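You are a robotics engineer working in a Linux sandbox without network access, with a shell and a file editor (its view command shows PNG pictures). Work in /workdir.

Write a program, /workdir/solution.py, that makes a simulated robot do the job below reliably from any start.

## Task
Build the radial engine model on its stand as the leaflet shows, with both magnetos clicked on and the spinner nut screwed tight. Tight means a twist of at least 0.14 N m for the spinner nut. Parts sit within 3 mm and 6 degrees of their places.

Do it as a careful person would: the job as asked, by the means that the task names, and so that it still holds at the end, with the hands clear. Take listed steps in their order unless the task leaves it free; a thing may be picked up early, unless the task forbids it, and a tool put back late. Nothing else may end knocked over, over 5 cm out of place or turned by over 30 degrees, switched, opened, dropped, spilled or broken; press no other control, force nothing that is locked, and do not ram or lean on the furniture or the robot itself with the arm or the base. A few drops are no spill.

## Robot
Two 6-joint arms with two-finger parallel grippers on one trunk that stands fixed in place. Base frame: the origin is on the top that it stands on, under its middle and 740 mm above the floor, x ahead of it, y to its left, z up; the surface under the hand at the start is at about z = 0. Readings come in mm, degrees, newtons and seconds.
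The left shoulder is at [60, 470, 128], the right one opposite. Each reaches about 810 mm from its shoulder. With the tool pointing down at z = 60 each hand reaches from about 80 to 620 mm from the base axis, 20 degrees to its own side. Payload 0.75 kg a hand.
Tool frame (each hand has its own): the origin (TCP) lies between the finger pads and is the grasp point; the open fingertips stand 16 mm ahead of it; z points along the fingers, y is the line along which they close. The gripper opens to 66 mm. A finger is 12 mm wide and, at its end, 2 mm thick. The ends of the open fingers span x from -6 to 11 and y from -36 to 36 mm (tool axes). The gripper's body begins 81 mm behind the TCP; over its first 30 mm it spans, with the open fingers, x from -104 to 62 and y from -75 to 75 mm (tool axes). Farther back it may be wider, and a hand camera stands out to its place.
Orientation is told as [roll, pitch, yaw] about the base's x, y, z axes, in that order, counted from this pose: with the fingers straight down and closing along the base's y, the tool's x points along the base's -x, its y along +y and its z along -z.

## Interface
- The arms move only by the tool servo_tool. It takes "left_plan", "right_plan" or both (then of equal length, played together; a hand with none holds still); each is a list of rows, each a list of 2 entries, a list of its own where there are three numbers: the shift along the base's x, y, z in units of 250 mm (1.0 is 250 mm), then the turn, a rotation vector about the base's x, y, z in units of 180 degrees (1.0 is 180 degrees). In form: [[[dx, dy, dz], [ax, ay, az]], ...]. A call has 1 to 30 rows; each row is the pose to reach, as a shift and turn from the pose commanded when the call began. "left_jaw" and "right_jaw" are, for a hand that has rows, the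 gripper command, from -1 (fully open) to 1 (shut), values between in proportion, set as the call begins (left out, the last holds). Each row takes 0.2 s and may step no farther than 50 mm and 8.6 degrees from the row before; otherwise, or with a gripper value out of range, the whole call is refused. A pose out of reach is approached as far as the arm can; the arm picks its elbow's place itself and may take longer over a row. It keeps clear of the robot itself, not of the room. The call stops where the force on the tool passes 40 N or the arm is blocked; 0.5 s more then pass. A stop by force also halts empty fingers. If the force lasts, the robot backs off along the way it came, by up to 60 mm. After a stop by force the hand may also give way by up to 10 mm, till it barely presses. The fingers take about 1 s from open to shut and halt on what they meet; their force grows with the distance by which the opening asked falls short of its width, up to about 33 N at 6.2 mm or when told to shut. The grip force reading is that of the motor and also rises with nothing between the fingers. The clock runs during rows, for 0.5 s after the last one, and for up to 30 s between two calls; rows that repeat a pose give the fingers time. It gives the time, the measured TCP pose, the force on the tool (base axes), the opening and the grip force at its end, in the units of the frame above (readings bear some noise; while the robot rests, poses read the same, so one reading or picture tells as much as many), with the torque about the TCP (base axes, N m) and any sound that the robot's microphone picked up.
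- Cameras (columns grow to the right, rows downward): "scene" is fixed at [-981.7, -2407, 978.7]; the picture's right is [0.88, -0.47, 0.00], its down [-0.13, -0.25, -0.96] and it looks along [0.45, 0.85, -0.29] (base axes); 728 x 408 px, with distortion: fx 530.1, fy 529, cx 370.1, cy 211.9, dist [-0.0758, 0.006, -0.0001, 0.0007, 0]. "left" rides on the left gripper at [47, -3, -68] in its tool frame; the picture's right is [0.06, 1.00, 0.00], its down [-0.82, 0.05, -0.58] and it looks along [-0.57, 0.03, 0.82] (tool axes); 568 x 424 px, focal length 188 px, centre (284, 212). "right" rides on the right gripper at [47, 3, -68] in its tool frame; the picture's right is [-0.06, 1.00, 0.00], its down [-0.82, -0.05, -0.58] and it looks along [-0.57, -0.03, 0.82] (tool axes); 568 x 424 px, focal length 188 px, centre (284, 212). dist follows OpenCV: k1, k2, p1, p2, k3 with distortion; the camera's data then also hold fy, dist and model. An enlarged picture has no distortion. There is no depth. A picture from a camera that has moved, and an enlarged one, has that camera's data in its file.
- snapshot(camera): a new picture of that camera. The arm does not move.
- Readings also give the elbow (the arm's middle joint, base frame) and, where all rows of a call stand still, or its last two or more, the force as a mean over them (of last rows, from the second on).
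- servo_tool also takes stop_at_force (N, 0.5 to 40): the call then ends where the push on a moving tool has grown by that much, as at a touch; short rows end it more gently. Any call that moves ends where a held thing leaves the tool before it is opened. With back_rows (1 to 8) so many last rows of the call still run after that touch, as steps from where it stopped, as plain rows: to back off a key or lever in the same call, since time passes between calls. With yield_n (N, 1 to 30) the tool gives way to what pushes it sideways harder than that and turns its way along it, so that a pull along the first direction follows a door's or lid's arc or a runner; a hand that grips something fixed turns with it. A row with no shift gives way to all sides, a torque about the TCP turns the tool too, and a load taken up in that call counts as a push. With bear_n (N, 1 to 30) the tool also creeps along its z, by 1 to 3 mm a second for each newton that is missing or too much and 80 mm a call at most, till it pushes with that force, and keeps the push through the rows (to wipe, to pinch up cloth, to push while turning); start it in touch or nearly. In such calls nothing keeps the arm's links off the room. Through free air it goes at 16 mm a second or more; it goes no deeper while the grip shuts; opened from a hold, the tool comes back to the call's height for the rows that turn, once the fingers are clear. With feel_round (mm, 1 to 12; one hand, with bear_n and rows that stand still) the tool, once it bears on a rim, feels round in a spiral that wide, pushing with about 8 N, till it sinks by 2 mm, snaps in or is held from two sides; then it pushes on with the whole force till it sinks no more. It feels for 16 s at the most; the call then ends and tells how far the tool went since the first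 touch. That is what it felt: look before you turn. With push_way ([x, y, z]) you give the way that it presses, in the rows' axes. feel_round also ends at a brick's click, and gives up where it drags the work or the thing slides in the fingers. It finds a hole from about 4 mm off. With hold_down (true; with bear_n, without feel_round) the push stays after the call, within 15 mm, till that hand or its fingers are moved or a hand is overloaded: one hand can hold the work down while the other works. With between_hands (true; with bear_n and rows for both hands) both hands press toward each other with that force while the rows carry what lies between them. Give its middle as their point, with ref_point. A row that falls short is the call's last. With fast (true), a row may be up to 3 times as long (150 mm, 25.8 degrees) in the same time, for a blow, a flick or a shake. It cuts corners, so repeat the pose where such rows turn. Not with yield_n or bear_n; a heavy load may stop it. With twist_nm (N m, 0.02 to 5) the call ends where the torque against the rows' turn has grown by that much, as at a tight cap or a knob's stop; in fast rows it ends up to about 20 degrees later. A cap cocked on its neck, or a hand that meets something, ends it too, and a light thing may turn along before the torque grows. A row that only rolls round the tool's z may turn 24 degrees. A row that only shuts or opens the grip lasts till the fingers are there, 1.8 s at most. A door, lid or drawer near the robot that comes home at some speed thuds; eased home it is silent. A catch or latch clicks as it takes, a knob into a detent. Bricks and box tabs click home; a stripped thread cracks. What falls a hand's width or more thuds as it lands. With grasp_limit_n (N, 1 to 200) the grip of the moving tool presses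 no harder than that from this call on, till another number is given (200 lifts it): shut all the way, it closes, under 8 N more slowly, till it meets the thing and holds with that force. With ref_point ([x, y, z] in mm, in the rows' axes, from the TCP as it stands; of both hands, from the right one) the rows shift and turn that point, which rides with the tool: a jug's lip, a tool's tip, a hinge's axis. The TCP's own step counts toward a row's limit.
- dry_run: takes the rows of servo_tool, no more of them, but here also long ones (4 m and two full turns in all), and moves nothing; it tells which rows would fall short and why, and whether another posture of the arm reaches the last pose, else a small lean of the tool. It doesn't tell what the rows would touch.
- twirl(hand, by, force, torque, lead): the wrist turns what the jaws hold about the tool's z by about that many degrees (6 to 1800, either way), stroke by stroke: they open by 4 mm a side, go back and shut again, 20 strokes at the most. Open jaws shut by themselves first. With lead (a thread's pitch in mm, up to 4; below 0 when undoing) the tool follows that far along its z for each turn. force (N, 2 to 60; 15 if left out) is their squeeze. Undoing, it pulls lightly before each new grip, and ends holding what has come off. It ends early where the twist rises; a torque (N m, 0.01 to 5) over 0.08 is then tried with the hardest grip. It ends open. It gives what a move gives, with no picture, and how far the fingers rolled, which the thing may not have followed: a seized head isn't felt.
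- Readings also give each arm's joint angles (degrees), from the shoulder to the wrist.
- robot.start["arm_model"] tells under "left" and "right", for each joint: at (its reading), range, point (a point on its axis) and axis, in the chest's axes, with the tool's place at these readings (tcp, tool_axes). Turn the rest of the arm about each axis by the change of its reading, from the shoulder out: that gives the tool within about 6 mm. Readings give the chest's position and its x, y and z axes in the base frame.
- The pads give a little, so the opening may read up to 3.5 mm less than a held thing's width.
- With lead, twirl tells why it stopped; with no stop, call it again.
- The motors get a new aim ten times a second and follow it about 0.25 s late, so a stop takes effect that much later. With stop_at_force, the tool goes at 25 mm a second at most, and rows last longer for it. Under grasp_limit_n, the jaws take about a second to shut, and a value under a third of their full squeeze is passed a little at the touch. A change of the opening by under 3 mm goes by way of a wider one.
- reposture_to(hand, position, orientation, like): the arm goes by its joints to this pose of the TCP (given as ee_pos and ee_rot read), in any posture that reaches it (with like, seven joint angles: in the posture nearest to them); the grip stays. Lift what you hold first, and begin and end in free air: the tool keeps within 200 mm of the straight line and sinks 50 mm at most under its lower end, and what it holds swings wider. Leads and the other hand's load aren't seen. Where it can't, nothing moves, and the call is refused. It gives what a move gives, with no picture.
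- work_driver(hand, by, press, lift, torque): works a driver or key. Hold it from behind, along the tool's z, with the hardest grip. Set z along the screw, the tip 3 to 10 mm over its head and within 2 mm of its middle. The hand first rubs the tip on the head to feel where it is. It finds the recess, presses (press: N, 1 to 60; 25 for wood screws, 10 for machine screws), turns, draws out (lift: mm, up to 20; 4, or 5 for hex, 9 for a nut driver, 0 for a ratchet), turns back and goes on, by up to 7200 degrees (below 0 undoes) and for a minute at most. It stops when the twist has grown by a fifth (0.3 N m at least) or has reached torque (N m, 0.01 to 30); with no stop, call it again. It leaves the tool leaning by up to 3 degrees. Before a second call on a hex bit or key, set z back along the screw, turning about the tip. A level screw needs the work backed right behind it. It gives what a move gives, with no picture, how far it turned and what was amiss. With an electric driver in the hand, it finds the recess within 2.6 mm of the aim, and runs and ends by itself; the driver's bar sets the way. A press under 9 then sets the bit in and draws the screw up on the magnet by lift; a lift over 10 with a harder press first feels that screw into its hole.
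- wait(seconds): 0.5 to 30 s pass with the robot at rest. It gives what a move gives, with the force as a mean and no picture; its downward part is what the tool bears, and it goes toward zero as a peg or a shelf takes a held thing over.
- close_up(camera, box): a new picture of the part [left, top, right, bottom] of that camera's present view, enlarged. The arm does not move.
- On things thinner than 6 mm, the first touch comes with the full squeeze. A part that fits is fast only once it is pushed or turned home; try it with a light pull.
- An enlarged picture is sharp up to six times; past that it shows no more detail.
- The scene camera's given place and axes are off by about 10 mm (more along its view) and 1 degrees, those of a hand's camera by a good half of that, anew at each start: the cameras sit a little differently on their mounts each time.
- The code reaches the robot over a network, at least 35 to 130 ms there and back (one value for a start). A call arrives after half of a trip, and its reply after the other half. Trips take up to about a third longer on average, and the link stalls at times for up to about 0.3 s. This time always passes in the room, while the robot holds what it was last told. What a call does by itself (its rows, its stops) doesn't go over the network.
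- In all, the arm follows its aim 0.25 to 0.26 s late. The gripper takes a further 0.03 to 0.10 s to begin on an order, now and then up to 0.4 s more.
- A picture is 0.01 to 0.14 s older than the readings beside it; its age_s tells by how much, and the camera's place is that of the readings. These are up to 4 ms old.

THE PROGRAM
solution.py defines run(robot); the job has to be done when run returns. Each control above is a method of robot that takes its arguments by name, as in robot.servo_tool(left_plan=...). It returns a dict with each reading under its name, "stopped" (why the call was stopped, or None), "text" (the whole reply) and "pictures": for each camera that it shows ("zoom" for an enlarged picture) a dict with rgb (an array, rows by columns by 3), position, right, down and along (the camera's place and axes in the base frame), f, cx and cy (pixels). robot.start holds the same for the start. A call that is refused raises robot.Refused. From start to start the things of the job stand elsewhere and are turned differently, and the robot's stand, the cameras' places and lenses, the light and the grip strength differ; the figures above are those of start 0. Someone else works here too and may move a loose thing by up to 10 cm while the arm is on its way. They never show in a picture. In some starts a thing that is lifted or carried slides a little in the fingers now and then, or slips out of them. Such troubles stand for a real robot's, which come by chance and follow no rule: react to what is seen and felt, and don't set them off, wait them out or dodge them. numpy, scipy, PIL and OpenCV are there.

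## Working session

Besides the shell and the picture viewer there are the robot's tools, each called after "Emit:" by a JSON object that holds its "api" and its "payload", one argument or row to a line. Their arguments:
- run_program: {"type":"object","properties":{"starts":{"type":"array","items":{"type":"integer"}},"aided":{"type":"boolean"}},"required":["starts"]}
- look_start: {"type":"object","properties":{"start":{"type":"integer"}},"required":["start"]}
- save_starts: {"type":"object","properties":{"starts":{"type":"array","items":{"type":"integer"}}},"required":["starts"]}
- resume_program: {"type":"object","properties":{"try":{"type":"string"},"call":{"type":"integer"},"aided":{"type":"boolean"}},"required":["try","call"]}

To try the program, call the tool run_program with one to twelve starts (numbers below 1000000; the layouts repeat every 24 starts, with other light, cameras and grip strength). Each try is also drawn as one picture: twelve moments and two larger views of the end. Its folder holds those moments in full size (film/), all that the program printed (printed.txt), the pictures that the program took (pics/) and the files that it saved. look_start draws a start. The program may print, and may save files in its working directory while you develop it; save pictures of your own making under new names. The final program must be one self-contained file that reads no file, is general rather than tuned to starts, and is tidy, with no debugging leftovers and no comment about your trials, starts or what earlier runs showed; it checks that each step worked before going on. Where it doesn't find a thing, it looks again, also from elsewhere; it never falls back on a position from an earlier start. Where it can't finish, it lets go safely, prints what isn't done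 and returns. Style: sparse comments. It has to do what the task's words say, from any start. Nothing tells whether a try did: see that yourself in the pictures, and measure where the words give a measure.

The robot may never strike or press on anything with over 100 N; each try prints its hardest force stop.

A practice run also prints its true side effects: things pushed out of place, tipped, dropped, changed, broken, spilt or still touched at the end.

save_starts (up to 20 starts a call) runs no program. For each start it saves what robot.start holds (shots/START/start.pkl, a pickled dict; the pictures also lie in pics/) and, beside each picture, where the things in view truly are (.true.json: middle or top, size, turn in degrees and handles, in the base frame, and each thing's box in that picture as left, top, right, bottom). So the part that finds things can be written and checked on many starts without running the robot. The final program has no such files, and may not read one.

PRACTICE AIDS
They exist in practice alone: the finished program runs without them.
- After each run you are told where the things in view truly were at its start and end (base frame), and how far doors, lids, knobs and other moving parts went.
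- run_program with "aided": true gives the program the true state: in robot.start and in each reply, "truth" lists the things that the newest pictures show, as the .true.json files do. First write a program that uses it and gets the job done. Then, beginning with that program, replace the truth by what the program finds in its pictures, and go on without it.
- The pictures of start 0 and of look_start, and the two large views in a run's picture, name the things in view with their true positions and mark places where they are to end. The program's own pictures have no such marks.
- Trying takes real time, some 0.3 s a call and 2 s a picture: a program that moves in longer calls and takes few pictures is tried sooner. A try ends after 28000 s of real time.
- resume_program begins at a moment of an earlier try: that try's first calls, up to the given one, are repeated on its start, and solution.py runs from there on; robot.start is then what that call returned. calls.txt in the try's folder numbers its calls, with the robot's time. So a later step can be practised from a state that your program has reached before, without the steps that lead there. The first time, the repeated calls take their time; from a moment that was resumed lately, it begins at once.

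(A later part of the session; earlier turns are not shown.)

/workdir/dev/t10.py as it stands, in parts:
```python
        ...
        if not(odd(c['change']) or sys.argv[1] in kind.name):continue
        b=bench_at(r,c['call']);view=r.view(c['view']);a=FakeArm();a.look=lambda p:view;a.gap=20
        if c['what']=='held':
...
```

```bash
cd /workdir/dev && cat src/40_arm.py src/60_bench.py
```

```text
# ---------------------------------------------------------------- moving

UPPER_ARM, ELBOW_STEP, FOREARM, HAND = 300.0, 59.55, 300.0, 199.7
LOWEST = np.array([-150, -95, 26, -165, -95, -169])
HIGHEST = np.array([150, 67, 170, 165, 122, 169])
PLAY = np.array([0.28, 0.58, 0.47, 0.1, 0.1, 0.28])  # how far each joint trails its command
SAG = np.array([0, 1.0, 0.56, 0.65, 0.45, 0])
SIDEWAYS = np.array([1, 0, 0, 1, 0, 1])
SHAKE = np.linspace(0.75, 0.12, 10) * (-1) ** np.arange(10)
WIDEST = 66.0
STILL = [[0, 0, 0], [0, 0, 0]]
UPPER_BALLS = np.array([(0, 0, 225, 22), (0, 0, 300, 28), (ELBOW_STEP, 0, 300, 45)])
FORE_BALLS = np.array([(0, 0, z, 30) for z in range(60, 241, 45)], float)
PALM_BALLS = np.array([(-82, 0, -120, 32), (-50, 0, -122, 20), (52, 0, -81, 15), (32, 0, -88, 10), (0, 0, -120, 32),
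                       (0, 0, -160, 38), (0, 0, -200, 38),
                       *((x, y, -88, 14.5) for x in (-10, 10) for y in range(-64, 65, 16)),
                       *((x, y, -93, 14) for x in (-30, 30) for y in range(-40, 41, 16))])
FINGER_BALLS = np.array([(x, y, z, r) for xs, y, z, r in (
    ((0, 3, 5.5, 8.4), 1.3, 14.3, 1.3), ((0, 3, 5.5, 8.2), 2.2, 10.8, 2.1), ((0, 4, 8), 3.3, 6.5, 3.1),
    ((-1, 3.5, 8), 5, 0.5, 4.5), ((-1.5, 7.5), 7.5, -8, 6.5), ((-2, 8), 10.5, -19, 9), ((-4, 10), 14, -33, 12),
    ((-8, 14), 16, -50, 13), ((-10, 10), 16, -68, 13)) for x in xs])


def hand_balls(gap):
    finger = FINGER_BALLS + [0, gap / 2, 0, 0]
    return np.vstack([PALM_BALLS, finger, finger * [1, -1, 1, 1]])


class Link:
    """The robot, with its latest readings and what it has heard."""

    def __init__(self, robot):
        self.robot, self.now, self.heard = robot, robot.start, ""

    def call(self, control, **arguments):
        try:
            reply = getattr(self.robot, control)(**arguments)
        except self.robot.Refused as refusal:
            raise Trouble(f"{control} was refused: {refusal}") from refusal
        if "left_ee_pos" in reply:
            self.now = reply
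        self.heard += str(reply.get("heard", ""))
        return reply


class Arm:
    """One arm. Poses given to it and by it are true ones: its calibration is applied here."""

    def __init__(self, link, name):
        self.link, self.name = link, name
        self.side = -1 if name == "left" else 1
        start = link.robot.start
        self.shoulder = np.add(start["arm_model"][name]["point"][1], np.round(start["chest position"]))
        self.lens = start["pictures"][name]
        self.given_mount = inv(self.read_pose()) @ self.camera_pose(self.lens)
        self.errors = np.zeros(24)  # joint offsets, joint flex, camera mount, foot
        self.held = self.hold = self.grip = None  # the thing in the fingers, its pose in tool axes, its grip
        self.misses = 0  # how often that thing would not go on
        self.reset()

    def reading(self, what):
        return np.array(self.link.now[f"{self.name}_{what}"], float)

    @property
    def gap(self):
        return float(self.reading("finger_gap"))

    def read_pose(self):
        pose = shift(*self.reading("ee_pos"))
        pose[:3, :3] = Rotation.from_euler("xyz", self.reading("ee_rot"), degrees=True).as_matrix()
        return pose @ turn(y=180)

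    @staticmethod
    def camera_pose(picture):
        pose = shift(*picture["position"])
        axes = np.array([picture["right"], picture["down"], picture["along"]]).T
        pose[:3, :3] = Rotation.from_matrix(axes).as_matrix()
        return pose

    def links(self, q):
        upper = flat(*self.shoulder[:2], self.side * q[0], self.shoulder[2]) @ turn(y=q[1])
        fore = upper @ shift(ELBOW_STEP, 0, UPPER_ARM) @ turn(y=q[2])
        wrist = fore @ flat(0, 0, self.side * q[3], FOREARM) @ turn(y=q[4])
        return upper, fore, wrist @ flat(0, 0, self.side * q[5], HAND)

    def forward(self, q):
        return self.links(q)[2]

    def balls(self, q, hand):
        """Balls (x, y, z, radius) that fill the arm and the given hand."""
        links = [self.foot() @ link for link in self.links(q + self.bias(q))]
        return np.vstack([np.c_[moved(link, balls[:, :3]), balls[:, 3]]
                          for link, balls in zip(links, (UPPER_BALLS, FORE_BALLS, hand))])

    def heading(self, point):
        return np.degrees(np.arctan2(point[1] - self.shoulder[1], point[0] - self.shoulder[0]))

    def inverse(self, pose, straightest=0.0):
        """Joint angles for a pose, or for the nearest one with the elbow no straighter than that."""
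        x, y, z = pose[:3, 3] - HAND * pose[:3, 2] - self.shoulder
        upper, kink = np.hypot(UPPER_ARM, ELBOW_STEP), np.arctan2(ELBOW_STEP, UPPER_ARM)
        cosine = (x * x + y * y + z * z - upper ** 2 - FOREARM ** 2) / (2 * upper * FOREARM)
        bend = max(np.arccos(np.clip(cosine, -1, 1)), np.radians(straightest) - kink)
        rise = np.arctan2(np.hypot(x, y), z) - np.arctan2(FOREARM * np.sin(bend), upper + FOREARM * np.cos(bend))
        waist, shoulder, elbow = np.degrees([np.arctan2(y, x), rise - kink, bend + kink])
        w = (turn(z=waist) @ turn(y=shoulder + elbow)).T @ pose
        wrist = np.degrees([np.arctan2(w[1, 2], w[0, 2]), np.arccos(np.clip(w[2, 2], -1, 1)),
                            np.arctan2(w[2, 1], -w[2, 0])])
        return np.r_[waist, shoulder, elbow, wrist] * [self.side, 1, 1, self.side, 1, self.side]

    def load(self, q):
        """Each joint's share of the arm's weight."""
        upper, fore, roll, pitch = np.radians([q[1] + 11.3, q[1] + q[2], q[3], q[4]])
        out = np.sin(fore) * np.cos(pitch) + np.cos(fore) * np.sin(pitch) * np.cos(roll)
        return np.array([0, np.sin(upper) + 0.55 * np.sin(fore) + 0.12 * out, np.sin(fore) + 0.22 * out,
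                         -np.sin(roll) * np.sin(pitch), out, 0])

    def bias(self, q):
        return self.errors[:6] + self.errors[6:12] * self.load(q)

    def mount(self):
        return self.given_mount @ twist(self.errors[12:18])

    def foot(self):
        return shift(*self.shoulder) @ twist(self.errors[18:]) @ shift(*-self.shoulder)

    def true_pose(self, q):
        return self.foot() @ self.forward(q + self.bias(q))

    def joints_for(self, pose):
        q = self.inverse(inv(self.foot()) @ pose, LOWEST[2] - 3 + self.errors[2])
        return q - self.bias(q - self.errors[:6])

    def joints(self):
        return self.inverse(self.read_pose())

    def pose(self):
        return self.true_pose(self.joints())

    def leeway(self, pose):
        """Degrees left to the nearest joint limit; negative where the pose is out of reach."""
        q = self.joints_for(pose)
        return min((q - LOWEST).min(), (HIGHEST - q).min())

    def reset(self):
        """Estimates the standing command, which the robot does not tell, from where the arm rests."""
        self.trail = np.zeros(6)
        self.command = self.joints() - SAG * self.load(self.joints())

    def anchor(self, share):
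        q = self.joints()
        self.command = self.command + share * (q + self.trail - SAG * self.load(q) - self.command)

    def rows(self, commands):
        start = self.forward(self.command)
        return [[((pose - start)[:3, 3] / 250).tolist(), (untwist(pose @ inv(start))[3:] / 180).tolist()]
                for pose in map(self.forward, commands)]

    def allows(self, pose):
        """Whether the robot lets the hand come that near to its own body."""
        rows = self.rows(np.linspace(self.command, self.joints_for(pose), 5)[1:])
        return "no clear posture" not in self.link.call("dry_run", **{f"{self.name}_plan": rows})["text"]

    def play(self, path, gap=None, shake=(), lead=12):
        """Goes through joint targets, one a row; lead is how fast it makes up for friction when a joint reverses."""
        before, commands = self.command - self.trail + SAG * self.load(self.command), [self.command]
        for q, jolt in itertools.zip_longest(np.clip(path, LOWEST - 3, HIGHEST + 3), shake, fillvalue=0):
            self.trail = np.clip(self.trail + lead * np.where(abs(q - before) > 0.03, q - before, 0), -PLAY, PLAY)
            self.trail *= 1 - SIDEWAYS * bool(jolt)
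            command, before = q + self.trail - SAG * self.load(q) + SIDEWAYS * jolt, q
            commands.extend(np.linspace(commands[-1], command, 2 + 2 * int(self.stride(commands[-1], command)))[1:])
        for k in range(1, len(commands), 30):
            reply = self.servo(self.rows(commands[k:k + 30]), gap)
            self.command = commands[:k + 30][-1]
            if reply["stopped"] or "out of reach" in reply["text"]:
                self.reset()
                return False
        return True

    def stride(self, a, b):
        """How many of the longest rows lie between two sets of joint angles."""
        move = untwist(inv(self.forward(a)) @ self.forward(b))
        return max(norm(move[:3]) / 47, norm(move[3:]) / 8.4)

    def go(self, way, gap):
        """Goes through joint stations, slowing at each."""
        path = [self.joints()]
        for q in way:
            probes = np.linspace(path[-1], q, 7)
            path.extend(np.linspace(path[-1], q, int(8.2 * max(map(self.stride, probes, probes[1:]))) + 2)[1:])
            path.insert(-1, 0.25 * path[-2] + 0.75 * path[-1])
        return self.play(path[1:] + path[-1:] * 2, gap)

    def glide(self, *poses, step=10.0, start=None, rest=2, **options):
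        """Goes in straight lines through the poses, by about step mm a row."""
        path = []
        for a, b in zip((self.pose() if start is None else start, *poses), poses):
            move = untwist(inv(a) @ b)
            rows = int(max(norm(move[:3]) / step, norm(move[3:]) / 4)) + 1
            path += [self.joints_for(a @ twist(move * k / rows)) for k in range(1, rows + 1)]
        return self.play(path + path[-1:] * rest, **options)

    def settle(self, goal, point, within):
        """Comes down to a pose, again and again, until a point that rides with the tool is that near, sideways.

        Friction holds the joints that swing the hand sideways wherever they stop; a fading shake centres them.
        """
        for k in range(9):
            miss = moved(goal, point) - moved(self.pose(), point)
            out, aside, up = moved(turn(z=-self.heading(goal[:3, 3])), miss) / (within * (1 + k / 8))
            tilt = norm(untwist(inv(goal) @ self.pose())[3:])
            note("   settle", np.array([out, aside, up]) * (within * (1 + k / 8)), tilt, self.joints() - self.joints_for(goal))  #dbg
            if k:
                self.anchor(max(0.7 / k, 0.45))
                if abs(aside) < 1 and abs(out) < 2 and abs(up) < 8 and tilt < 2.5 * within:
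                    return
            shake = SHAKE if not k or abs(aside) > 0.8 or tilt > 2 * within else ()
            heights = np.r_[np.linspace(max(-miss[2], 6), 12, len(shake) or 3), np.linspace(12, 0, 6), 0]
            if not self.play([self.joints_for(shift(z=z) @ goal) for z in heights], shake=shake):
                raise Trouble(f"the {self.name} hand met something")

    def servo(self, rows, gap):
        jaw = {} if gap is None else {f"{self.name}_jaw": float(np.clip(1 - 2 * gap / WIDEST, -1, 1))}
        return self.link.call("servo_tool", **{f"{self.name}_plan": rows}, **jaw)

    def jaws(self, gap):
        self.servo([STILL] * 5, gap)

    def look(self, points):
        """A picture, enlarged round the given points."""
        size = np.array(self.lens["rgb"].shape[1::-1])
        local = moved(inv(self.pose() @ self.mount()), points)
        pixels = self.lens["f"] * local[:, :2] / np.maximum(local[:, 2:], 5) + [self.lens["cx"], self.lens["cy"]]
        low, high = np.clip(pixels.min(0) - 8, 0, size), np.clip(pixels.max(0) + 8, 0, size)
        half = size / 2 * np.clip(((high - low) / size).max(), 1 / 6, 1)
        middle = np.clip((low + high) / 2, half, size - half)
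        if half[0] < 0.45 * size[0]:
            return self.view(self.close_up(middle - half, middle + half))
        return self.view(self.link.call("snapshot", camera=self.name)["pictures"][self.name])

    def look_wide(self):
        """The whole view at twice the sharpness, pieced together from its quarters."""
        size = np.array(self.lens["rgb"].shape[1::-1])
        quarters = [[self.close_up(size * [i, k] / 2, size * [i + 1, k + 1] / 2) for i in (0, 1)] for k in (0, 1)]
        return self.view(dict(quarters[0][0], rgb=np.vstack([np.hstack([q["rgb"] for q in row]) for row in quarters])))

    def close_up(self, low, high):
        box = [int(round(v)) for v in (*low, *high)]
        return self.link.call("close_up", camera=self.name, box=box)["pictures"]["zoom"]

    def view(self, picture):
        read = self.camera_pose(picture) @ inv(self.given_mount)
        read[:3, 3] = self.reading("ee_pos")
        return View(picture, self, self.inverse(read))


# ---------------------------------------------------------------- the bench

MARGIN = 14.0  # kept from everything while travelling
FOOT_RADIUS = 105.0
JOINT_WEIGHTS = np.array([7, 7, 5.5, 3.5, 4, 2.5])  # about how far a degree of each joint moves the hand


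def block(xs, ys, zs):
    shape = Shape()
    shape.box(xs, ys, zs)
    return shape


def post(*steps):
    shape = Shape()
    for radius, top in steps:
        shape.lathe([(radius, -20), (radius, top)])
    return shape


MAST = post((50, 75), (22, 700))
ARM_FOOT = post((FOOT_RADIUS, 10), (78, 72), (52, 150))
HAND_BLOCK = block((-105, 65), (-76, 76), (-235, 16))
SIDE_WALL = block((-400, 1000), (0, 300), (0, 900))
BACK_WALL = block((0, 300), (-1200, 1200), (0, 900))
CLUTTER = block((-100, 900), (-900, 900), (-300, 38))


class Bench:
    """What is known of the workplace, and how to move through it."""

    def __init__(self, robot):
        self.link = Link(robot)
        self.arms = self.left, self.right = Arm(self.link, "left"), Arm(self.link, "right")
        self.things, self.lost = [], []
        self.snags = collections.Counter()  # what speaks against grasps that were tried before
        self.stand = self.leaflet = None
        self.wall = self.left.shoulder[1] + FOOT_RADIUS

    def scenery(self, but=()):
        """Shapes and poses of all that stands on the bench."""
        known = [(MAST, EYE), (STAND, self.stand), (LEAFLET, self.leaflet)]
        known += [(ARM_FOOT, shift(*arm.shoulder[:2])) for arm in self.arms]
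        known += [(thing.kind.shape, thing.pose) for thing in self.things if thing not in but]
        return [(shape, pose) for shape, pose in known if pose is not None]

    def holder(self):
        return next((arm for arm in self.arms if arm.held), None)

    def loose(self, kind):
        return [thing for thing in self.things if thing.kind is kind and thing.seat is None]

    def free_seats(self, kind):
        return [Thing(kind, self.stand @ seat, seat) for seat in kind.seats
                if not any(thing.seat is seat for thing in self.things)]

    def lose(self, thing):
        self.things.remove(thing)
        self.lost.append(thing)

    def model(self, but=()):
        """The stand with all that is mounted on it."""
        shape = Shape()
        shape.add(STAND)
        for thing in self.things:
            if thing.seat is not None and thing not in but:
                shape.add(thing.kind.shape, inv(self.stand) @ thing.pose)
        return shape

    def move_stand(self, pose):
        for thing in self.things:
            if thing.raised:
                thing.pose = pose @ inv(self.stand) @ thing.pose
        self.stand = pose

    def obstacles(self, arm, but=(), parked=False):
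        other = self.right if arm is self.left else self.left
        back = shift(470) @ turn(y=29) if self.leaflet is None else self.leaflet @ shift(200)
        known = self.scenery(but) + [(SIDE_WALL, shift(y=self.wall)), (BACK_WALL, back),
                                     (HAND_BLOCK, parking(other) if parked else other.pose())]
        return [(shape, inv(pose)) for shape, pose in known]

    def travel(self, arm, goal, gap=None):
        """Goes to a pose round all that is known, with whatever the hand holds."""
        obstacles, hand = self.obstacles(arm, [arm.held]), hand_balls(arm.gap)
        early = gap is not None and clearance(arm.balls(arm.joints(), hand_balls(gap)), obstacles, 50) > 40
        if early:
            hand = np.vstack([hand, hand_balls(gap)])
        if arm.held:
            load = arm.held.kind.balls
            hand = np.vstack([hand, np.c_[moved(arm.hold, load[:, :3]), load[:, 3]]])
        ways = (route(arm, goal, hand, obstacles, margin) for margin in (MARGIN, 9, 5))
        way = next((way for way in ways if way is not None), None)
        if way is None:
            raise Trouble(f"the {arm.name} hand has no clear way")
        if not arm.go(way, gap if early else None):
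            raise Trouble(f"the {arm.name} hand was stopped on its way")
        arm.anchor(0.35)
        if gap is not None and abs(arm.gap - gap) > 2:
            arm.jaws(gap)

    def park(self, arm):
        if norm((arm.pose() - parking(arm))[:3, 3]) > 30:
            self.travel(arm, parking(arm))

    def use(self, arm):
        self.park(self.right if arm is self.left else self.left)
        return arm

    def first_clear(self, arm, poses):
        """The first of these poses that the open hand can take."""
        obstacles, hand = self.obstacles(arm, [arm.held]), hand_balls(WIDEST)
        for pose in poses:
            if arm.leeway(pose) > 2 and clearance(arm.balls(arm.joints_for(pose), hand), obstacles, 25) > 20:
                return pose
        return None

    def hover(self, arm, point, distance, swing):
        """Goes to look at a point of the table from as steeply above as the arm can get."""
        tries = itertools.product((0, 10, -10, 20, -20, 30, -30, 40, -40), (0, 30, -30, 60, -60, 90, -90))
        pose = self.first_clear(arm, (shift(*point[:2]) @ pointing(arm.heading(point) + swing + yaw, lean)
                                      @ shift(z=-distance)
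                                      for lean, yaw in sorted(tries, key=lambda t: abs(t[0]) + abs(t[1]) / 4)))
        if pose is not None:
            self.travel(arm, pose, None if arm.held else WIDEST)
        return pose is not None

    def scan(self, arm, point, distance, swing):
        return [arm.look_wide()] if self.hover(arm, point, distance, swing) else []


def parking(arm):
    return shift(*(arm.shoulder + 250 * radial(5 * arm.side))[:2], 250) @ pointing(5 * arm.side)


def clearance(balls, obstacles, most=MARGIN):
    for shape, back in obstacles:
        most = shape.distance(moved(back, balls[:, :3]), balls[:, 3], most)
    return most


def lowest(balls):
    return (balls[:, 2] - balls[:, 3]).min()


def stations(arm, ends):
    """Joint angles beside and above the straight way between two others."""
    found = []
    for q in np.linspace(*ends, 3):
        pose = arm.true_pose(q)
        out = (pose[:3, 3] - arm.shoulder) * [1, 1, 0]
        for pull, z in itertools.product((0, 0.3, 0.65, 1), (pose[2, 3] + 15, 130, 190, 250)):
            found.append(arm.joints_for(shift(*(pull * (380 * unit(out) - out) + (z - pose[2, 3]) * UP)) @ pose))
        found += [q + [aside, -back, 0, 0, back, 0] for aside in (-7, 0, 7) for back in (1, 6, 12)]
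    return [q for q in found if (q > LOWEST).all() and (q < HIGHEST).all()]


def route(arm, goal, hand, obstacles, margin):
    """The shortest way that keeps the margin, except near its ends, as joint angles; None if there is none."""
    ends = [arm.joints(), arm.joints_for(goal)]
    rooms = [clearance(arm.balls(q, hand), obstacles) - 1 for q in ends]
    obstacles = obstacles + [(CLUTTER, shift(z=max(0, 54 - min(lowest(arm.balls(q, hand)) for q in ends))))]

    def clear(joints):
        needs = [min(margin, *(rooms + 0.15 * norm((q - ends) * JOINT_WEIGHTS, axis=1))) for q in joints]
        swept = np.vstack([arm.balls(q, hand) + [0, 0, 0, need] for q, need in zip(joints, needs)])
        return clearance(swept, obstacles, 0) >= 0

    def between(a, b):
        return np.linspace(a, b, int(norm((a - b) * JOINT_WEIGHTS) / 12) + 3)

    if clear(between(*ends)):
        return ends[1:]
    nodes = np.array(ends + [q for q in stations(arm, ends) if clear([q])])
    lengths = norm((nodes[:, None] - nodes) * JOINT_WEIGHTS, axis=2) + 40
    checked = set()
    while len(checked) < 250:
        before = dijkstra(lengths, indices=1, return_predecessors=True)[1]
        if before[0] < 0:
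            break
        way = [0]
        while way[-1] != 1:
            way.append(before[way[-1]])
        legs = [leg for leg in zip(way, way[1:]) if leg not in checked]
        if not legs:
            return nodes[way[1:]]
        a, b = min(legs, key=lambda leg: lengths[leg])
        checked.add((a, b))
        if not clear(between(nodes[a], nodes[b])):
            lengths[a, b] = lengths[b, a] = 0
    return None
```

```bash
cd /workdir/dev && cat src/65_calib.py src/70_survey.py src/75_plan.py; cat hook.py off.py
```

```text
# ---------------------------------------------------------------- calibration

ERROR_SLACK = np.array([1.5, 1, 1, 3, 3, 3, 1e-3, 0.15, 0.15, 0.3, 0.3, 1e-3,
                        4, 4, 4, 0.7, 0.7, 0.7, 4, 4, 4, 0.5, 0.5, 1e-3])
FREE = (30, 30, 30, 6, 6, 6)
STAND_SIGHTS = (  # arm, swing round the stand, lean, roll
    ("left", 0, 20, 0), ("left", -45, 10, 0), ("left", 0, 0, 100), ("left", 0, -20, 0), ("left", 45, 10, 0),
    ("left", 0, 0, -100), ("right", 0, 32, 0), ("right", -35, 20, 0), ("right", 0, 35, 60), ("right", 0, 5, 0),
    ("right", 35, 20, 0), ("right", 0, 35, -60), ("left", 0, 0, 0))


def spot_stand(view):
    """The likeliest place of the stand by its colours: blue within black within brown, on a light bench."""
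    step = 4
    grid = np.stack([*np.mgrid[-60:620:step, -340:480:step], np.full((170, 205), 32)], -1)
    seen = view.shows(grid.reshape(-1, 3)).reshape(grid.shape[:2]).astype(np.float32)
    logs = np.log(view.tones(view.pixels(grid)) + 8)
    distance = step * np.hypot(*np.mgrid[-32:33, -32:33])

    def band(values, inner, outer):
        kernel = ((distance >= inner) & (distance < outer)).astype(np.float32)
        kernel /= kernel.sum()
        share = cv2.filter2D(seen, -1, kernel)
        return np.where(share > 0.45, cv2.filter2D(values * seen, -1, kernel) / (share + 1e-6), np.nan)

    blue, light = logs[..., 2] - logs[..., 0], logs.mean(2)
    score = np.minimum.reduce([band(blue, 0, 36) - band(blue, 48, 66), band(blue, 48, 66) - band(blue, 72, 88),
                               (band(light, 104, 126) - band(light, 48, 88)) / 2])
    score = np.nan_to_num(score, nan=-1)
    best = np.unravel_index(score.argmax(), score.shape)
    return flat(*grid[best][:2])


def fit_stand(view, pose, reach, any_yaw=False, others=()):
    """The stand as an arm that is not yet calibrated sees it."""
    pose = slide(view, STAND, pose, reach, others, (0.9, 0.95, 1, 1.05, 1.1), 3)[1]
    if any_yaw:
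        fits = [Fit([view], STAND, pose @ turn(z=yaw), FREE, (6, 4, 2.5, 1.5), others) for yaw in range(0, 40, 8)]
        pose = max(fits, key=lambda fit: fit.quality).pose
    return Fit([view], STAND, pose, FREE, (6, 4, 3, 2, 1.5, 1), others)


class Calibration:
    """Joint offsets, flex, camera mounts and footing of the arms, from sights of the stand."""

    def __init__(self, arms, stand):
        self.arms, self.stand = arms, stand
        self.sights = []

    def add(self, view, fit):
        floor = np.diag(np.square([0.15] * 3 + [0.05] * 3))
        weight = np.linalg.cholesky(inv(inv(fit.stiffness + 1e-4 * np.eye(6)) + floor)).T
        self.sights.append((view, view.back @ fit.pose, weight))

    def misfits(self):
        for view, seen, weight in self.sights:
            view.place()
            found = view.pose @ seen
            yield weight @ np.r_[found[:3, 3] - self.stand[:3, 3], untwist(found @ inv(self.stand))[3:]]

    def solve(self):
        def residuals(v):
            self.stand = flat(*v[:3])
            for arm, errors in zip(self.arms, v[3:].reshape(2, -1)):
                arm.errors = errors * ERROR_SLACK
            return np.concatenate([v[3:], *(m / (1 + m @ m / 30) ** 0.25 for m in self.misfits())])

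        guess = np.concatenate([self.stand[:2, 3], [yaw_of(self.stand)], *(a.errors / ERROR_SLACK for a in self.arms)])
        residuals(least_squares(residuals, guess, method="lm", max_nfev=8 * len(guess)).x)


def first_sight(bench):
    left = bench.use(bench.left)
    for heading, out in ((-58, 400), (-75, 330), (-45, 330), (-65, 470)):
        bench.travel(left, shift(*(left.shoulder + out * radial(heading))[:2], 260) @ pointing(heading, 4), WIDEST)
        stand = spot_stand(left.look_wide())
        view = left.look(moved(stand, STAND.corners * 1.15))
        fit = fit_stand(view, stand, 40, any_yaw=True)
        note("spot", stand[:2, 3], fit.quality, fit.count)  #dbg
        if fit.quality > 0.58 and fit.count > 330:
            return view, fit
    raise Trouble("the stand was not found")


def calibrate(bench):
    """Finds the stand, and from views all round it what each arm's readings are off by."""
    view, fit = first_sight(bench)
    bench.stand = flat(*fit.pose[:2, 3], yaw_of(fit.pose))
    calibration = Calibration(bench.arms, bench.stand)
    calibration.add(view, fit)
    for name, swing, lean, roll in STAND_SIGHTS:
        arm = bench.use(getattr(bench, name))
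        middle = moved(bench.stand, 45 * UP)
        facing = pointing(arm.heading(middle) + swing, lean) @ turn(z=roll)
        poses = (shift(*(middle - moved(facing @ arm.mount(), far * UP))) @ facing for far in range(230, 520, 15))
        pose = bench.first_clear(arm, (pose for pose in poses if pose[2, 3] > 175))
        if pose is not None:
            bench.travel(arm, pose, WIDEST)
            view = arm.look(moved(bench.stand, STAND.corners * 1.15))
            fit = fit_stand(view, bench.stand, 50)
            if fit.quality < 0.58:
                raise Trouble("the stand is not where it was seen")
            calibration.add(view, fit)
            calibration.solve()
            bench.stand = calibration.stand
    note("misfits", np.array([norm(m) for m in calibration.misfits()]), abs(bench.right.errors / ERROR_SLACK).max())  #dbg
    if max(norm(misfit) for misfit in calibration.misfits()) > 9:
        raise Trouble("the views of the stand disagree")
    views = [view for view, _, _ in calibration.sights]
    bench.stand = best_turn(views, STAND_MARKS, STAND, bench.stand, range(0, 360, 40))
    note("stand", untwist(bench.stand))  #dbg


# ---------------------------------------------------------------- keeping track of things

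SURVEY = (("left", 170, 70), ("left", 150, 290), ("left", 400, 250), ("left", 480, 470), ("left", 230, 470),
          ("right", 540, -240), ("right", 400, -60), ("right", 170, -60), ("right", 140, -230), ("right", 330, -290))
PLAIN_TO_FAINT = EXHAUST, CYLINDER, CRANKCASE, IGNITION, PROPELLER, MAGNETO, SPACER, GEAR, SPINNER
LIKELY, SEEN, CLEAR = 0.24, 0.3, 0.4  # degrees of evidence
HELD, HELD_NUT = (3, 0.6, 3, 2, 6, 2), (3, 0.6, 1.5, 1, 1.5, 2)
STANDING, SEATED = (2, 2, 0.6, 0.1, 0.1, 1.5), (1, 1, 1, 1, 1, 3)


def nearer_arm(bench, point):
    return min(bench.arms, key=lambda arm: norm(arm.shoulder[:2] - point[:2]))


def take_stock(bench, kind, views):
    """Adds the parts of a kind that the views show and that are still missing; doubtful ones get a closer look."""
    missing = len(kind.seats) - sum(thing.kind is kind for thing in bench.things)
    found = find(kind, views, bench.scenery(), missing) if missing else []
    note(kind.name, [(round(float(s), 2), p[:2, 3].round()) for s, p in found[:missing + 1]])  #dbg
    rival = found[missing][0] if len(found) > missing else 0
    sure = []
    for score, pose in found[:missing + 2]:
        if score > max(CLEAR, rival + 0.12):
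            sure.append((1 + score, pose))
        elif score > LIKELY and sum(s > 0.55 for s, _ in sure) < missing:
            arm = bench.use(nearer_arm(bench, pose[:3, 3]))
            closer = [view for swing in (-25, 25) for view in bench.scan(arm, pose[:3, 3], 110, swing)]
            again = [(s, p) for s, p in find(kind, closer, bench.scenery(), 1) if norm((p - pose)[:2, 3]) < 20]
            note("  closer", [(round(float(s), 2), p[:2, 3].round()) for s, p in again])  #dbg
            sure += [(s, p) for s, p in again[:1] if s > CLEAR]
    bench.things += [Thing(kind, pose) for _, pose in sorted(sure, key=lambda guess: -guess[0])[:missing]]


def survey(bench, swing=0):
    views = [view for name, *point in SURVEY for view in bench.scan(bench.use(getattr(bench, name)), point, 240, swing)]
    if bench.leaflet is None:
        bench.leaflet = find_leaflet(views)
        bench.wall = find_wall([view for view in views if view.arm is bench.left], bench.wall)
    for kind in PLAIN_TO_FAINT:
        take_stock(bench, kind, views)


def search(bench, kind):
    """Looks for lost parts where they were, and all over the table if none of this kind is left."""
    while bench.lost:
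        thing = bench.lost.pop()
        point = thing.pose[:3, 3]
        arm = bench.use(nearer_arm(bench, point))
        take_stock(bench, thing.kind, [view for swing in (-35, 35) for view in bench.scan(arm, point, 190, swing)])
    for swing in (45, -45):
        if not bench.loose(kind):
            survey(bench, swing)


def see_lying(bench, arm, thing):
    """Where a part lies exactly, or None if it is not there."""
    kind, scenery = thing.kind, bench.scenery([thing])
    view = arm.look(widened(kind.shape, thing.pose, 10))
    yaws = range(-21, 22, 3) if kind.period and not kind.marks else (0,)
    poses = hunt(view, kind.shape, [thing.pose @ turn(z=yaw) for yaw in yaws], lattice(12, 0.6), scenery)
    poses = [fit_lying([view], kind, pose, scenery, (5, 3, 2, 1.5)) for pose in poses[:3]]
    scores = [evidence(view, kind, pose, scenery)[0] for pose in poses]
    if poses: note("  lying", kind.name, max(scores), untwist(inv(thing.pose) @ poses[np.argmax(scores)]))  #dbg
    if poses: show(view, kind.shape, poses[np.argmax(scores)])  #dbg
    return poses[np.argmax(scores)] if max(scores, default=0) > SEEN else None


def check_held(bench, arm):
    if arm.held and arm.gap < 2:
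        thing, arm.held = arm.held, None
        thing.pose = arm.pose() @ arm.hold
        bench.lose(thing)
        raise Trouble(f"the {thing.kind.name} is not in the fingers")


def see_held(bench, arm, seat=None):
    """Measures how the part sits in the fingers."""
    check_held(bench, arm)
    kind, others = arm.held.kind, [(bench.model(), bench.stand)]
    view = arm.look(widened(kind.shape, arm.pose() @ arm.hold, 8))
    about, expected = view.tool @ shift(*PAD), view.tool @ arm.hold
    tilts = [(0, pitch) for pitch in range(-30, 31, 3)] + list(itertools.product((-16, -8, 8, 16), range(-12, 13, 6)))
    poses = [about @ turn(*tilt) @ inv(about) @ expected for tilt in tilts]
    poses += [expected @ turn(z=yaw) for yaw in range(-12, 13, 3) if yaw and kind.period]
    steps, slack = lattice(7, 0.5) @ about[:3, [0, 2, 1]].T, HELD_NUT if kind is SPINNER else HELD
    score, pose = pin_down(view, kind, expected, poses, steps, slack, others, seat, about)
    note("  held", kind.name, arm.gap, score, untwist(inv(about) @ pose @ inv(expected) @ about))  #dbg
    show(view, kind.shape, pose, others)  #dbg
    if score > LIKELY:
        arm.hold = inv(view.tool) @ pose


def locate_stand(bench, arm):
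    model = bench.model()
    view = arm.look(moved(bench.stand, model.corners))
    others = [(arm.held.kind.shape, view.tool @ arm.hold)] if arm.held else []
    fit = Fit([view], model, bench.stand, STANDING, (4, 2.5, 1.5, 1), others)
    if view.match(model, fit.pose, others)[0] < SEEN:
        view, places = arm.look_wide(), [shift(*step) @ bench.stand for step in lattice(100, 40)]
        for pose in hunt(view, model, places, lattice(20, 2), others)[:1]:
            fit = Fit([view], model, pose, LYING, (5, 3, 2, 1.5, 1), others)
    note("  stand", view.match(model, fit.pose, others), fit.quality, untwist(inv(bench.stand) @ fit.pose))  #dbg
    show(view, model, fit.pose, others)  #dbg
    if view.match(model, fit.pose, others)[0] < LIKELY:
        return None
    bench.move_stand(flat(*fit.pose[:2, 3], yaw_of(fit.pose)))
    return fit.pose


def see_stand(bench, arm):
    """The stand's pose as this hand sees it from where it is; failing that, it is sought from above."""
    pose = locate_stand(bench, arm)
    if pose is None:
        for swing in (40, -40):
            if bench.hover(arm, bench.stand[:3, 3], 260, swing) and locate_stand(bench, arm) is not None:
                break
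        raise Trouble("the stand is not where it was")
    return pose


def locate_seated(bench, arm, thing):
    """Where a part that was let go sits on the stand, or None if it does not show from here."""
    kind, model = thing.kind, bench.model([thing])
    view = arm.look(np.vstack([moved(bench.stand, model.corners), moved(thing.pose, kind.shape.corners)]))
    stand = Fit([view], model, bench.stand, STANDING, (4, 2.5, 1.5, 1), [(kind.shape, thing.pose)]).pose
    expected, seat = stand @ inv(bench.stand) @ thing.pose, stand @ kind.seats[0]
    poses = [expected @ shift(z=z) for z in range(0, kind.entry + 1, 3)]
    poses += [expected @ twist([0, 0, abs(angle) / 3, *angle * axis])
              for angle in (-12, -6, 6, 12) for axis in np.eye(3) if kind.period]
    score, pose = pin_down(view, kind, expected, poses, lattice(3, 0.75), SEATED, [(model, stand)], seat)
    note("  seated", kind.name, score, untwist(inv(expected) @ pose))  #dbg
    show(view, kind.shape, pose, [(model, stand)])  #dbg
    return bench.stand @ inv(stand) @ pose if score > SEEN else None


def sightings(bench, arm, thing):
    """The poses at which a part shows on the stand: from here, then from other places."""
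    for swing in (0, 60, -60):
        if not swing or bench.hover(arm, thing.pose[:3, 3], 215, swing):
            pose = locate_seated(bench, arm, thing)
            if pose is not None:
                yield pose


def widened(shape, pose, by):
    return (moved(pose, shape.corners)[:, None] + by * np.vstack([np.eye(3), -np.eye(3)])).reshape(-1, 3)


# ---------------------------------------------------------------- planning

Plan = collections.namedtuple("Plan", "cost arm grip source taken target given", defaults=[None] * 6)
RELEASE = 7.0  # how much wider than a part the fingers open at the least to let it go
OWN_BODY = Shape()  # the room round an arm's foot that the robot keeps its fingers out of
OWN_BODY.solid([np.add(corner, 76 * (cosine * out + sine * UP))
                for corner in itertools.product((-30, 30), (-22, 22), (-20, 67))
                for out in radial(around(16)) for cosine, sine, _ in radial([0, 30, 60])])


def approach(place, tool):
    """The poses through which the hand comes to a place and leaves it, from near to far."""
    if place.raised:
        return [shift(z=z) @ tool for z in np.linspace(18, place.kind.over, 3)]
    return [shift(z=18) @ tool, shift(z=18) @ tool @ shift(z=38 / tool[2, 2])]


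def strain(arm, poses, gap, obstacles, spare):
    """How awkward a run of tool poses is; infinite where the arm cannot take them with that much to spare."""
    leeway = min(arm.leeway(pose) for pose in poses)
    if leeway < 3 * spare - 1:
        return np.inf
    joints = [arm.joints_for(pose) for pose in poses]
    balls = np.vstack([arm.balls(q, hand_balls(gap)) for q in joints])
    balls[:, 3] *= 1.02 + 0.08 * spare
    room = clearance(balls, obstacles + [(OWN_BODY, shift(*-arm.shoulder[:2]))], 8)
    if room < 1.3 * spare - 1:
        return np.inf
    return 8 / (leeway + 3) + (8 - room) ** 2 / 16 + (joints[0][5] / 170) ** 2 + (joints[0][3] / 50) ** 2


def sweep(arm, axis, hold, way):
    """By how many degrees, up to 300, a hand can turn the nut that it holds so: way is -1 to screw it on."""
    last = arm.joints_for(axis @ inv(hold))
    for angle in range(0, 300, 5):
        pose = axis @ turn(z=way * (angle + 5)) @ inv(hold)
        if arm.leeway(pose) < 0 or abs(arm.joints_for(pose) - last).max() > 30:
            break
        last = arm.joints_for(pose)
    return angle


def free_places(bench, kind, but):
    """Clear places on the table between the arms, the handiest first."""
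    middle, size = bench.leaflet[1, 3], norm(kind.shape.corners[:, :2], axis=1).max()
    obstacles = [(shape, inv(pose)) for shape, pose in bench.scenery(but)]
    rated = []
    for x, y in itertools.product(range(130, 450, 20), middle + np.arange(-260, 261, 20)):
        room = clearance(np.array([[x, y, 8, size]]), obstacles, 45)
        if room > 10:
            rated.append((max(norm(arm.shoulder[:2] - (x, y)) for arm in bench.arms) - 2 * room, x, y))
    places = []
    for _, x, y in sorted(rated):
        if all(np.hypot(x - a, y - b) > 60 for a, b in places):
            places.append((x, y))
    return [[Thing(kind, flat(x, y, yaw)) for yaw in range(0, kind.period or 1, 45)] for x, y in places[:8]]


class Planner:
    """Weighs the ways to bring parts of one kind from place to place, with the bench as it is now."""

    def __init__(self, bench, kind, moving=None):
        self.bench, self.kind, self.moving = bench, kind, moving
        self.ways = sorted(itertools.product(bench.arms, kind.grips), key=lambda way: way[1].cost)
        self.effort = functools.cache(self.effort)
        self.seats = bench.free_seats(kind)
        if kind is CYLINDER and len(self.seats) == len(kind.seats):
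            del self.seats[1:]
        self.due = not any(map(bench.free_seats, KINDS[:KINDS.index(kind)]))

    def effort(self, arm, grip, place):
        """How awkward it is to hold the part so at this place, and which of the part's turns is best."""
        obstacles = self.bench.obstacles(arm, [place, self.moving], parked=True)
        spread, rest = (grip.spread, 0) if place.seat is None else (RELEASE, max(self.kind.rest - 3, 0))
        options = []
        for k, turned in enumerate(self.kind.turns):
            tool = place.pose @ turned @ grip.tool
            poses = [shift(z=rest) @ tool, *approach(place, tool)]
            cost = strain(arm, poses, grip.width + spread, obstacles, grip in self.kind.grips)
            if self.kind is SPINNER and place.seat is not None and cost < np.inf:
                stroke = sweep(arm, place.pose @ turned @ shift(z=13), inv(grip.tool), -1)
                cost += 6 - stroke / 50 if stroke >= (120 if grip in self.kind.grips else 90) else np.inf
            options.append((cost + self.bench.snags[arm, grip, place, k], k))
        return min(options)

    def easiest(self, ways, sources, targets):
        best = Plan(np.inf)
        for arm, grip in ways:
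            cost, chosen = grip.cost, []
            for places in (sources, targets):
                place, k = None, 0
                if places and cost < best.cost:
                    place = min(places, key=lambda place: self.effort(arm, grip, place)[0])
                    effort, k = self.effort(arm, grip, place)
                    cost += effort
                chosen += [place, k]
            if cost < best.cost:
                best = Plan(cost, arm, grip, *chosen)
        return best

    def stopovers(self):
        """Places on the table from which there is a way to a seat, each with the part's handiest turns."""
        for places in free_places(self.bench, self.kind, [self.moving]):
            costs = [self.easiest(self.ways, [place], self.seats).cost for place in places]
            for most in (min(costs) + 2, 100) if min(costs) < np.inf else ():
                yield [place for place, cost in zip(places, costs) if cost < most]

    def onward(self, ways, sources, direct=True):
        """The easiest way to the most awkward seat that is to be had, or else to a stopover."""
        plans = [self.easiest(ways, sources, [seat]) for seat in self.seats if direct and self.due]
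        plans.sort(key=lambda plan: -plan.cost if plan.cost < 5 else plan.cost)
        for plan in itertools.chain(plans, (self.easiest(ways, sources, places) for places in self.stopovers())):
            if plan.arm:
                return plan
        raise Trouble(f"no way was found to mount the {self.kind.name}")


# ---- dev only
import pickle as _pk, time as _tm, traceback as _tb
LOG=[];VIEWS=[];NOTES=[];EXTRA={}
np.set_printoptions(precision=2,suppress=True,linewidth=200,legacy='1.25')
_t0=_tm.time()
def note(*a):
    t=next((r['time'] for n,k,r in LOG[::-1] if 'time' in r),0)
    s='[c%d v%d t%.0f] '%(len(LOG)-1,len(VIEWS)-1,t)+' '.join('%.2f'%x if isinstance(x,(float,np.floating)) else str(x) for x in a)
    NOTES.append(s)
    if LOG: open('notes.txt','a').write(s+'\n')
    else: print(s)
class _Rec:
    def __init__(s,robot):
        s._r=robot;s.start=robot.start;s.Refused=robot.Refused
        if RESUME:
            s.start={**RESUME[0],**robot.start,'pictures':{k:dict(v,rgb=np.zeros((424,568,3))) for k,v in RESUME[0]['pictures'].items()}}
        LOG.append(('start',{},s._strip(s.start)))
    def _strip(s,r):
        o=dict(r);o['pictures']={k:{a:b for a,b in v.items() if a!='rgb'} for k,v in r.get('pictures',{}).items()};return o
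    def __getattr__(s,n):
        def f(**k):
            try: r=getattr(s._r,n)(**k)
            except s.Refused as e:
                LOG.append((n,k,{'text':'refused '+str(e)}));note('REFUSED',n,e);raise
            LOG.append((n,k,s._strip(r)))
            odd=[l for l in r['text'].split('\n') if not l.startswith(('left_','right_','time','chest','left joints','right joints','hardest press','stops so far'))]
            if n not in('snapshot','close_up') and (odd or r['stopped']): note('  >',n,r['stopped'],' | '.join(odd))
            return r
        return f
_vi=View.__init__
def _vinit(s,picture,arm,joints):
    _vi(s,picture,arm,joints)
    if LOG:
        s.id=len(VIEWS);VIEWS.append(dict(arm=arm.name,joints=joints,gap=arm.gap,errors=arm.errors.copy(),mount=arm.given_mount,call=len(LOG)-1,png=cv2.imencode('.png',picture['rgb'],[cv2.IMWRITE_PNG_COMPRESSION,1])[1],pic={k:v for k,v in picture.items() if k!='rgb'}))
View.__init__=_vinit
def show(v,shape,pose,others=()):
    if not LOG: return
    im=np.ascontiguousarray(v.rgb[...,::-1]);P,u,n=v.outline(shape,pose,others)
    if len(P):
        c,st=v.edges_near(u,n,3);w=(st*np.exp(-.5*(c-(u*n).sum(1,keepdims=True))**2)).sum(1)
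        for p,ww in zip(u,w): cv2.circle(im,tuple(int(x) for x in p*16),12,(0,255,0) if ww>.3 else (0,0,255),-1,cv2.LINE_AA,4)
    VIEWS[v.id].setdefault('shown',[]).append((pose,cv2.imencode('.jpg',cv2.rotate(im,cv2.ROTATE_180))[1]))
def _state(b):
    return dict(errors=[a.errors for a in b.arms],arm=[(a.command,a.trail,a.given_mount) for a in b.arms],held=[(b.things.index(a.held),a.hold,a.grip.tool,a.grip.width) if a.held else None for a in b.arms],stand=b.stand,leaflet=b.leaflet,wall=b.wall,
        things=[(KINDS.index(t.kind),t.pose,None if t.seat is None else [s is t.seat for s in t.kind.seats].index(True)) for t in b.things])
def checkpoint(b):
    EXTRA.setdefault('check',{})[len(LOG)-1]=_state(b)
def load_state(b,s):
    for a,e,m in zip(b.arms,s['errors'],s['arm']): a.errors=e;a.command,a.trail,a.given_mount=m
    b.stand,b.leaflet,b.wall=s['stand'],s['leaflet'],s['wall'];b.things=[]
    for k,p,i in s['things']:
        t=Thing(KINDS[k],p);t.seat=None if i is None else t.kind.seats[i];b.things.append(t)
    for a,h in zip(b.arms,s.get('held',())):
        if h: a.held,a.hold,a.grip=b.things[h[0]],h[1],Grip(*h[2:])
_prepare=prepare
def prepare(b):
    if not restore(b): _prepare(b)
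def restore(b):
    if RESUME: load_state(b,RESUME[1])
    return bool(RESUME)
RESUME=None
_run=run
def run(robot):
    try: _run(_Rec(robot))
    except Exception: note(_tb.format_exc());print(_tb.format_exc()[-150:])
    finally:
        note('real s',_tm.time()-_t0,'cpu',_tm.process_time(),'rss',__import__('resource').getrusage(0).ru_maxrss>>10);_pk.dump((LOG,VIEWS,EXTRA),open('log.pkl','wb'))
import pickle,glob,sys,types
import sol
from sol import *
from mont import mont
class Run:
    def __init__(s,d):
        if not d.startswith('/'): d=sorted(glob.glob('/workdir/runs/'+d+'*'))[0]
        s.dir=d;s.log,s.views,s.extra=pickle.load(open(d+'/log.pkl','rb'))
        st=dict(s.log[0][2])
        if 'arm_model' not in st: st=s.extra['start']
        for k in('left','right'): st['pictures'][k]['rgb']=np.zeros((424,568,3))
        s.link=Link(types.SimpleNamespace(start=st));s.arms={k:Arm(s.link,k) for k in('left','right')}
    def view(s,i,errors=None):
        v=s.views[i];a=s.arms[v['arm']];a.errors=v['errors'] if errors is None else errors[v['arm']];a.errors=np.r_[a.errors,np.zeros(24-len(a.errors))];a.given_mount=v['mount']
        s.link.now={v['arm']+'_finger_gap':v['gap']}
        w=View(dict(v['pic'],rgb=cv2.imdecode(v['png'],1)),a,v['joints']);w.id=i;w.gap=v['gap'];return w
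def draw(v,items=(),k=1,crop=None):
    im=cv2.resize(v.rgb[...,::-1].astype(np.uint8),None,fx=k,fy=k,interpolation=cv2.INTER_CUBIC)
    for it in items:
        P,u,n=v.outline(it[0],it[1],[x for x in items if x is not it])
        if not len(P):continue
        c,st=v.edges_near(u,n,3);w=(st*np.exp(-.5*(c-(u*n).sum(1,keepdims=True))**2)).sum(1)
        for p,ww in zip((u+.5)*k-.5,w): cv2.circle(im,tuple(int(x) for x in p*16),int(9*k+3),(0,255,0) if ww>.3 else (0,0,255),-1,cv2.LINE_AA,4)
    return cv2.rotate(im,cv2.ROTATE_180)
import json,re
def truth(r):
    s=int(re.search(r'start(\d+)',r.dir)[1])%24;T={}
    for f in glob.glob(f'/workdir/shots/{s}/pics/*.true.json'):
        for t in json.load(open(f))['things']: T[(t['name'],tuple(t['centre']))]=t
    return [(t['name'],flat(*t['centre'][:2],t['yaw'])) for t in T.values()]
def bench_at(r,call,check=None):
    """a Bench with the readings of that call and the last checkpoint before it"""
    st=dict(r.log[0][2])
    b=Bench(types.SimpleNamespace(start=st))
    b.link.now=[l[2] for l in r.log[:call+1] if 'left_ee_pos' in l[2]][-1]
    load_state(b,r.extra['check'][check or max(c for c in r.extra['check'] if c<=call)]);return b
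```

```bash
cd /workdir/dev && sed -i 's/a.gap=20$/a.gap=20;a.pose=lambda:view.tool/' t10.py && timeout 550 python3 t10.py igni 025 026 2>&1 | cut -c1-200 | tail -80
```

```text
025_start27 27 held exha 0.82 [-3.5  0.2  2.9  0.8 -0.2  1.9] -> 0.80 same
025_start27 66 held cyli 0.58 [-0.7 -0.1  0.   0.3  8.  -0.2] -> 0.56 same
025_start29 45 held cyli 0.44 [ 1.1 -0.  -1.  -0.4  6.  -0.3] -> 0.50 [ 1.4 -0.1 -1.   0.1  1.4  0.1]
025_start29 95 held cyli 0.58 [-0.3 -0.4 -0.1 -5.7  2.4  1.7] -> 0.57 same
025_start39 88 held cyli 0.57 [ 0.8 -0.4  1.6 13.4 -6.1  1.4] -> 0.55 same
025_start39 109 seated igni 0.61 [-1.   0.4  0.4 -0.5 -0.2  5.2] -> 0.59 same
025_start39 116 seated igni 0.59 [ 1.   1.5 -0.1 -0.3 -0.6 -4.4] -> 0.55 same
025_start39 152 held bras 0.48 [ 0.1 -0.  -0.5  0.3  3.6 -0.1] -> 0.47 same
025_start39 162 held prop 0.43 [-0.   0.2 -0.  -3.2 -0.2 -5.9] -> 0.42 same
025_start39 164 held prop 0.32 [-0.7  0.2  1.3  2.3 -0.7  5.2] -> 0.22 [ 0.1  0.1  0.1 -0.5  0.6 -0.5]
025_start43 78 held cyli 0.51 [ 0.1  0.1 -0.1 -0.4 -3.7 -0.2] -> 0.50 same
025_start43 91 held cyli 0.62 [ -0.2  -0.2   1.4 -14.6   8.4   1.6] -> 0.61 same
026_start22 66 seated cyli 0.53 [ 1.2  0.  -0.1 -0.2 -6.3  0.3] -> 0.42 [ 0.1  0.3 -1.1 -0.1  0.7  0.4]
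026_start22 68 held cyli 0.47 [ 3.2 -0.2  1.5 -0.3 -5.9 -0.3] -> 0.47 same
026_start22 87 seated cyli 0.55 [ 1.2 -0.1  1.9 -0.3 -5.4 -0. ] -> 0.55 same
026_start22 101 seated cyli 0.49 [ 0.8 -0.   0.3  0.2 -6.2 -0.1] -> 0.39 [-0.4  0.1 -0.3  0.2  0.5 -0.1]
026_start22 103 held cyli 0.46 [-0.5 -0.1  1.2  0.4  4.4  2. ] -> 0.46 same
026_start22 117 seated cyli 0.45 [ 1.1 -0.2  0.4 -0.3 -6.  -0.1] -> 0.35 [ 0.1 -0.3 -0.3 -0.2  0.7 -0.2]
026_start22 119 held cyli 0.46 [ 2.5 -0.3  1.3 -0.8 -5.4 -2.5] -> 0.46 same
026_start25 49 held cyli 0.45 [ 0.2 -0.1 -0.5  1.   4.6  0.1] -> 0.53 [ 0.  -0.1 -0.4  0.9  0.3  0.2]
026_start25 50 held cyli 0.54 [-0.3 -0.1  0.4  0.8 -4.7 -0.2] -> 0.54 same
026_start25 89 seated cyli 0.52 [ 1.1  0.9  3.4  1.9 -1.1  0.2] -> 0.52 same
026_start25 105 held cyli 0.48 [ 0.3 -0.3  2.2 15.8  6.6 -0.8] -> 0.48 same
026_start25 159 held prop 0.63 [ 0.1  0.  -0.9  3.7 13.9  5.1] -> 0.64 same
026_start31 50 held cyli 0.43 [-0.3  0.   0.4  0.5  4.  -0.3] -> 0.47 [ 0.1 -0.1  0.2  1.2  0.3  0.1]
026_start31 53 held cyli 0.55 [ 0.3 -0.4 -0.2  2.9 -4.4  0.6] -> 0.54 [ 0.2 -0.2 -0.4  1.1 -4.6  0.3]
026_start31 76 held cyli 0.47 [-0.8  0.2 -1.  -1.5 -7.3  0.4] -> 0.47 same
026_start31 142 held bras 0.72 [-0.1 -0.1 -0.1 -0.1  4.4  0.1] -> 0.72 same
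026_start31 145 held bras 0.73 [-0.4  0.  -0.   0.   3.9 -0. ] -> 0.73 same
026_start32 71 held cyli 0.57 [ 0.2  0.  -0.3 -0.   4.4 -0.3] -> 0.59 [ 0.3  0.  -0.3 -0.2  1.8 -0. ]
026_start32 89 seated cyli 0.51 [ 1.2 -0.2  0.4 -0.1 -5.9 -0.3] -> 0.40 [-0.1 -0.2 -0.3  0.1  0.7 -0.3]
026_start32 91 held cyli 0.61 [-0.2 -0.   1.3 -0.9  4.3 -0.6] -> 0.64 [ 0.2 -0.2  0.3 -0.9 -0.3 -0.2]
026_start33 30 held exha 0.92 [ 3.5 -0.1 -0.9 -0.8 -0.4 -2. ] -> 0.92 same
026_start33 113 held igni 0.6 [ 3.7 -0.8  5.8 -6.8 -3.1  1. ] -> 0.47 [-1.9 -0.2  2.6  0.1  3.7  0.9]
026_start33 114 held igni 0.54 [-8.   0.5  2.1  7.2  6.6  0. ] -> 0.64 [-9.   0.7  5.8  7.5 11.   0.5]
026_start33 116 held igni 0.57 [-0.2  0.5 -1.2 -0.3 -1.1 -0.6] -> 0.65 [ 3.1  0.8 -4.6  0.5 -5.5 -0.2]
026_start33 119 seated igni 0.53 [-1.1 -2.2 -0.2 -7.8 -0.9 -0.2] -> 0.49 same
026_start34 47 held cyli 0.53 [ 0.3 -0.3 -0.2  1.3  3.9  0.1] -> 0.51 [ 0.3 -0.1 -0.3 -0.1  1.4  0.4]
026_start34 48 held cyli 0.5 [-0.4  0.3  0.3 -2.8 -3.9  0.1] -> 0.50 same
026_start34 50 held cyli 0.52 [ 0.5 -0.3 -0.3  2.5  3.7 -0.1] -> 0.51 [ 0.5 -0.2 -0.4  2.   1.8  0.1]
026_start34 53 held cyli 0.56 [-0.3 -0.1 -0.5  0.3  9.6 -0.3] -> 0.56 same
026_start34 74 held cyli 0.56 [ 0.4 -0.1 -0.4  0.8  4.9 -0.4] -> 0.56 same
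026_start34 101 held cyli 0.6 [ 0.  -0.  -0.4  0.3 -5.8 -0.2] -> 0.60 same
026_start34 131 held cyli 0.57 [ 0.3  0.  -0.5  0.5 -7.5  0.4] -> 0.57 same
026_start34 181 held prop 0.65 [-0.3 -0.  -1.5 -0.3 20.4 -1.4] -> 0.65 same
026_start34 184 held prop 0.51 [-0.  -0.  -0.3 -0.8  8.5 -1.7] -> 0.50 same
026_start36 95 held cyli 0.44 [-0.6 -0.  -0.6  0.4 -8.7 -0.8] -> 0.43 same
026_start36 131 held igni 0.67 [ 0.3 -0.6  0.5 -3.8 -0.3 -1.1] -> 0.49 [ 0.   0.1  0.5 -0.2 -0.3 -0.7]
```

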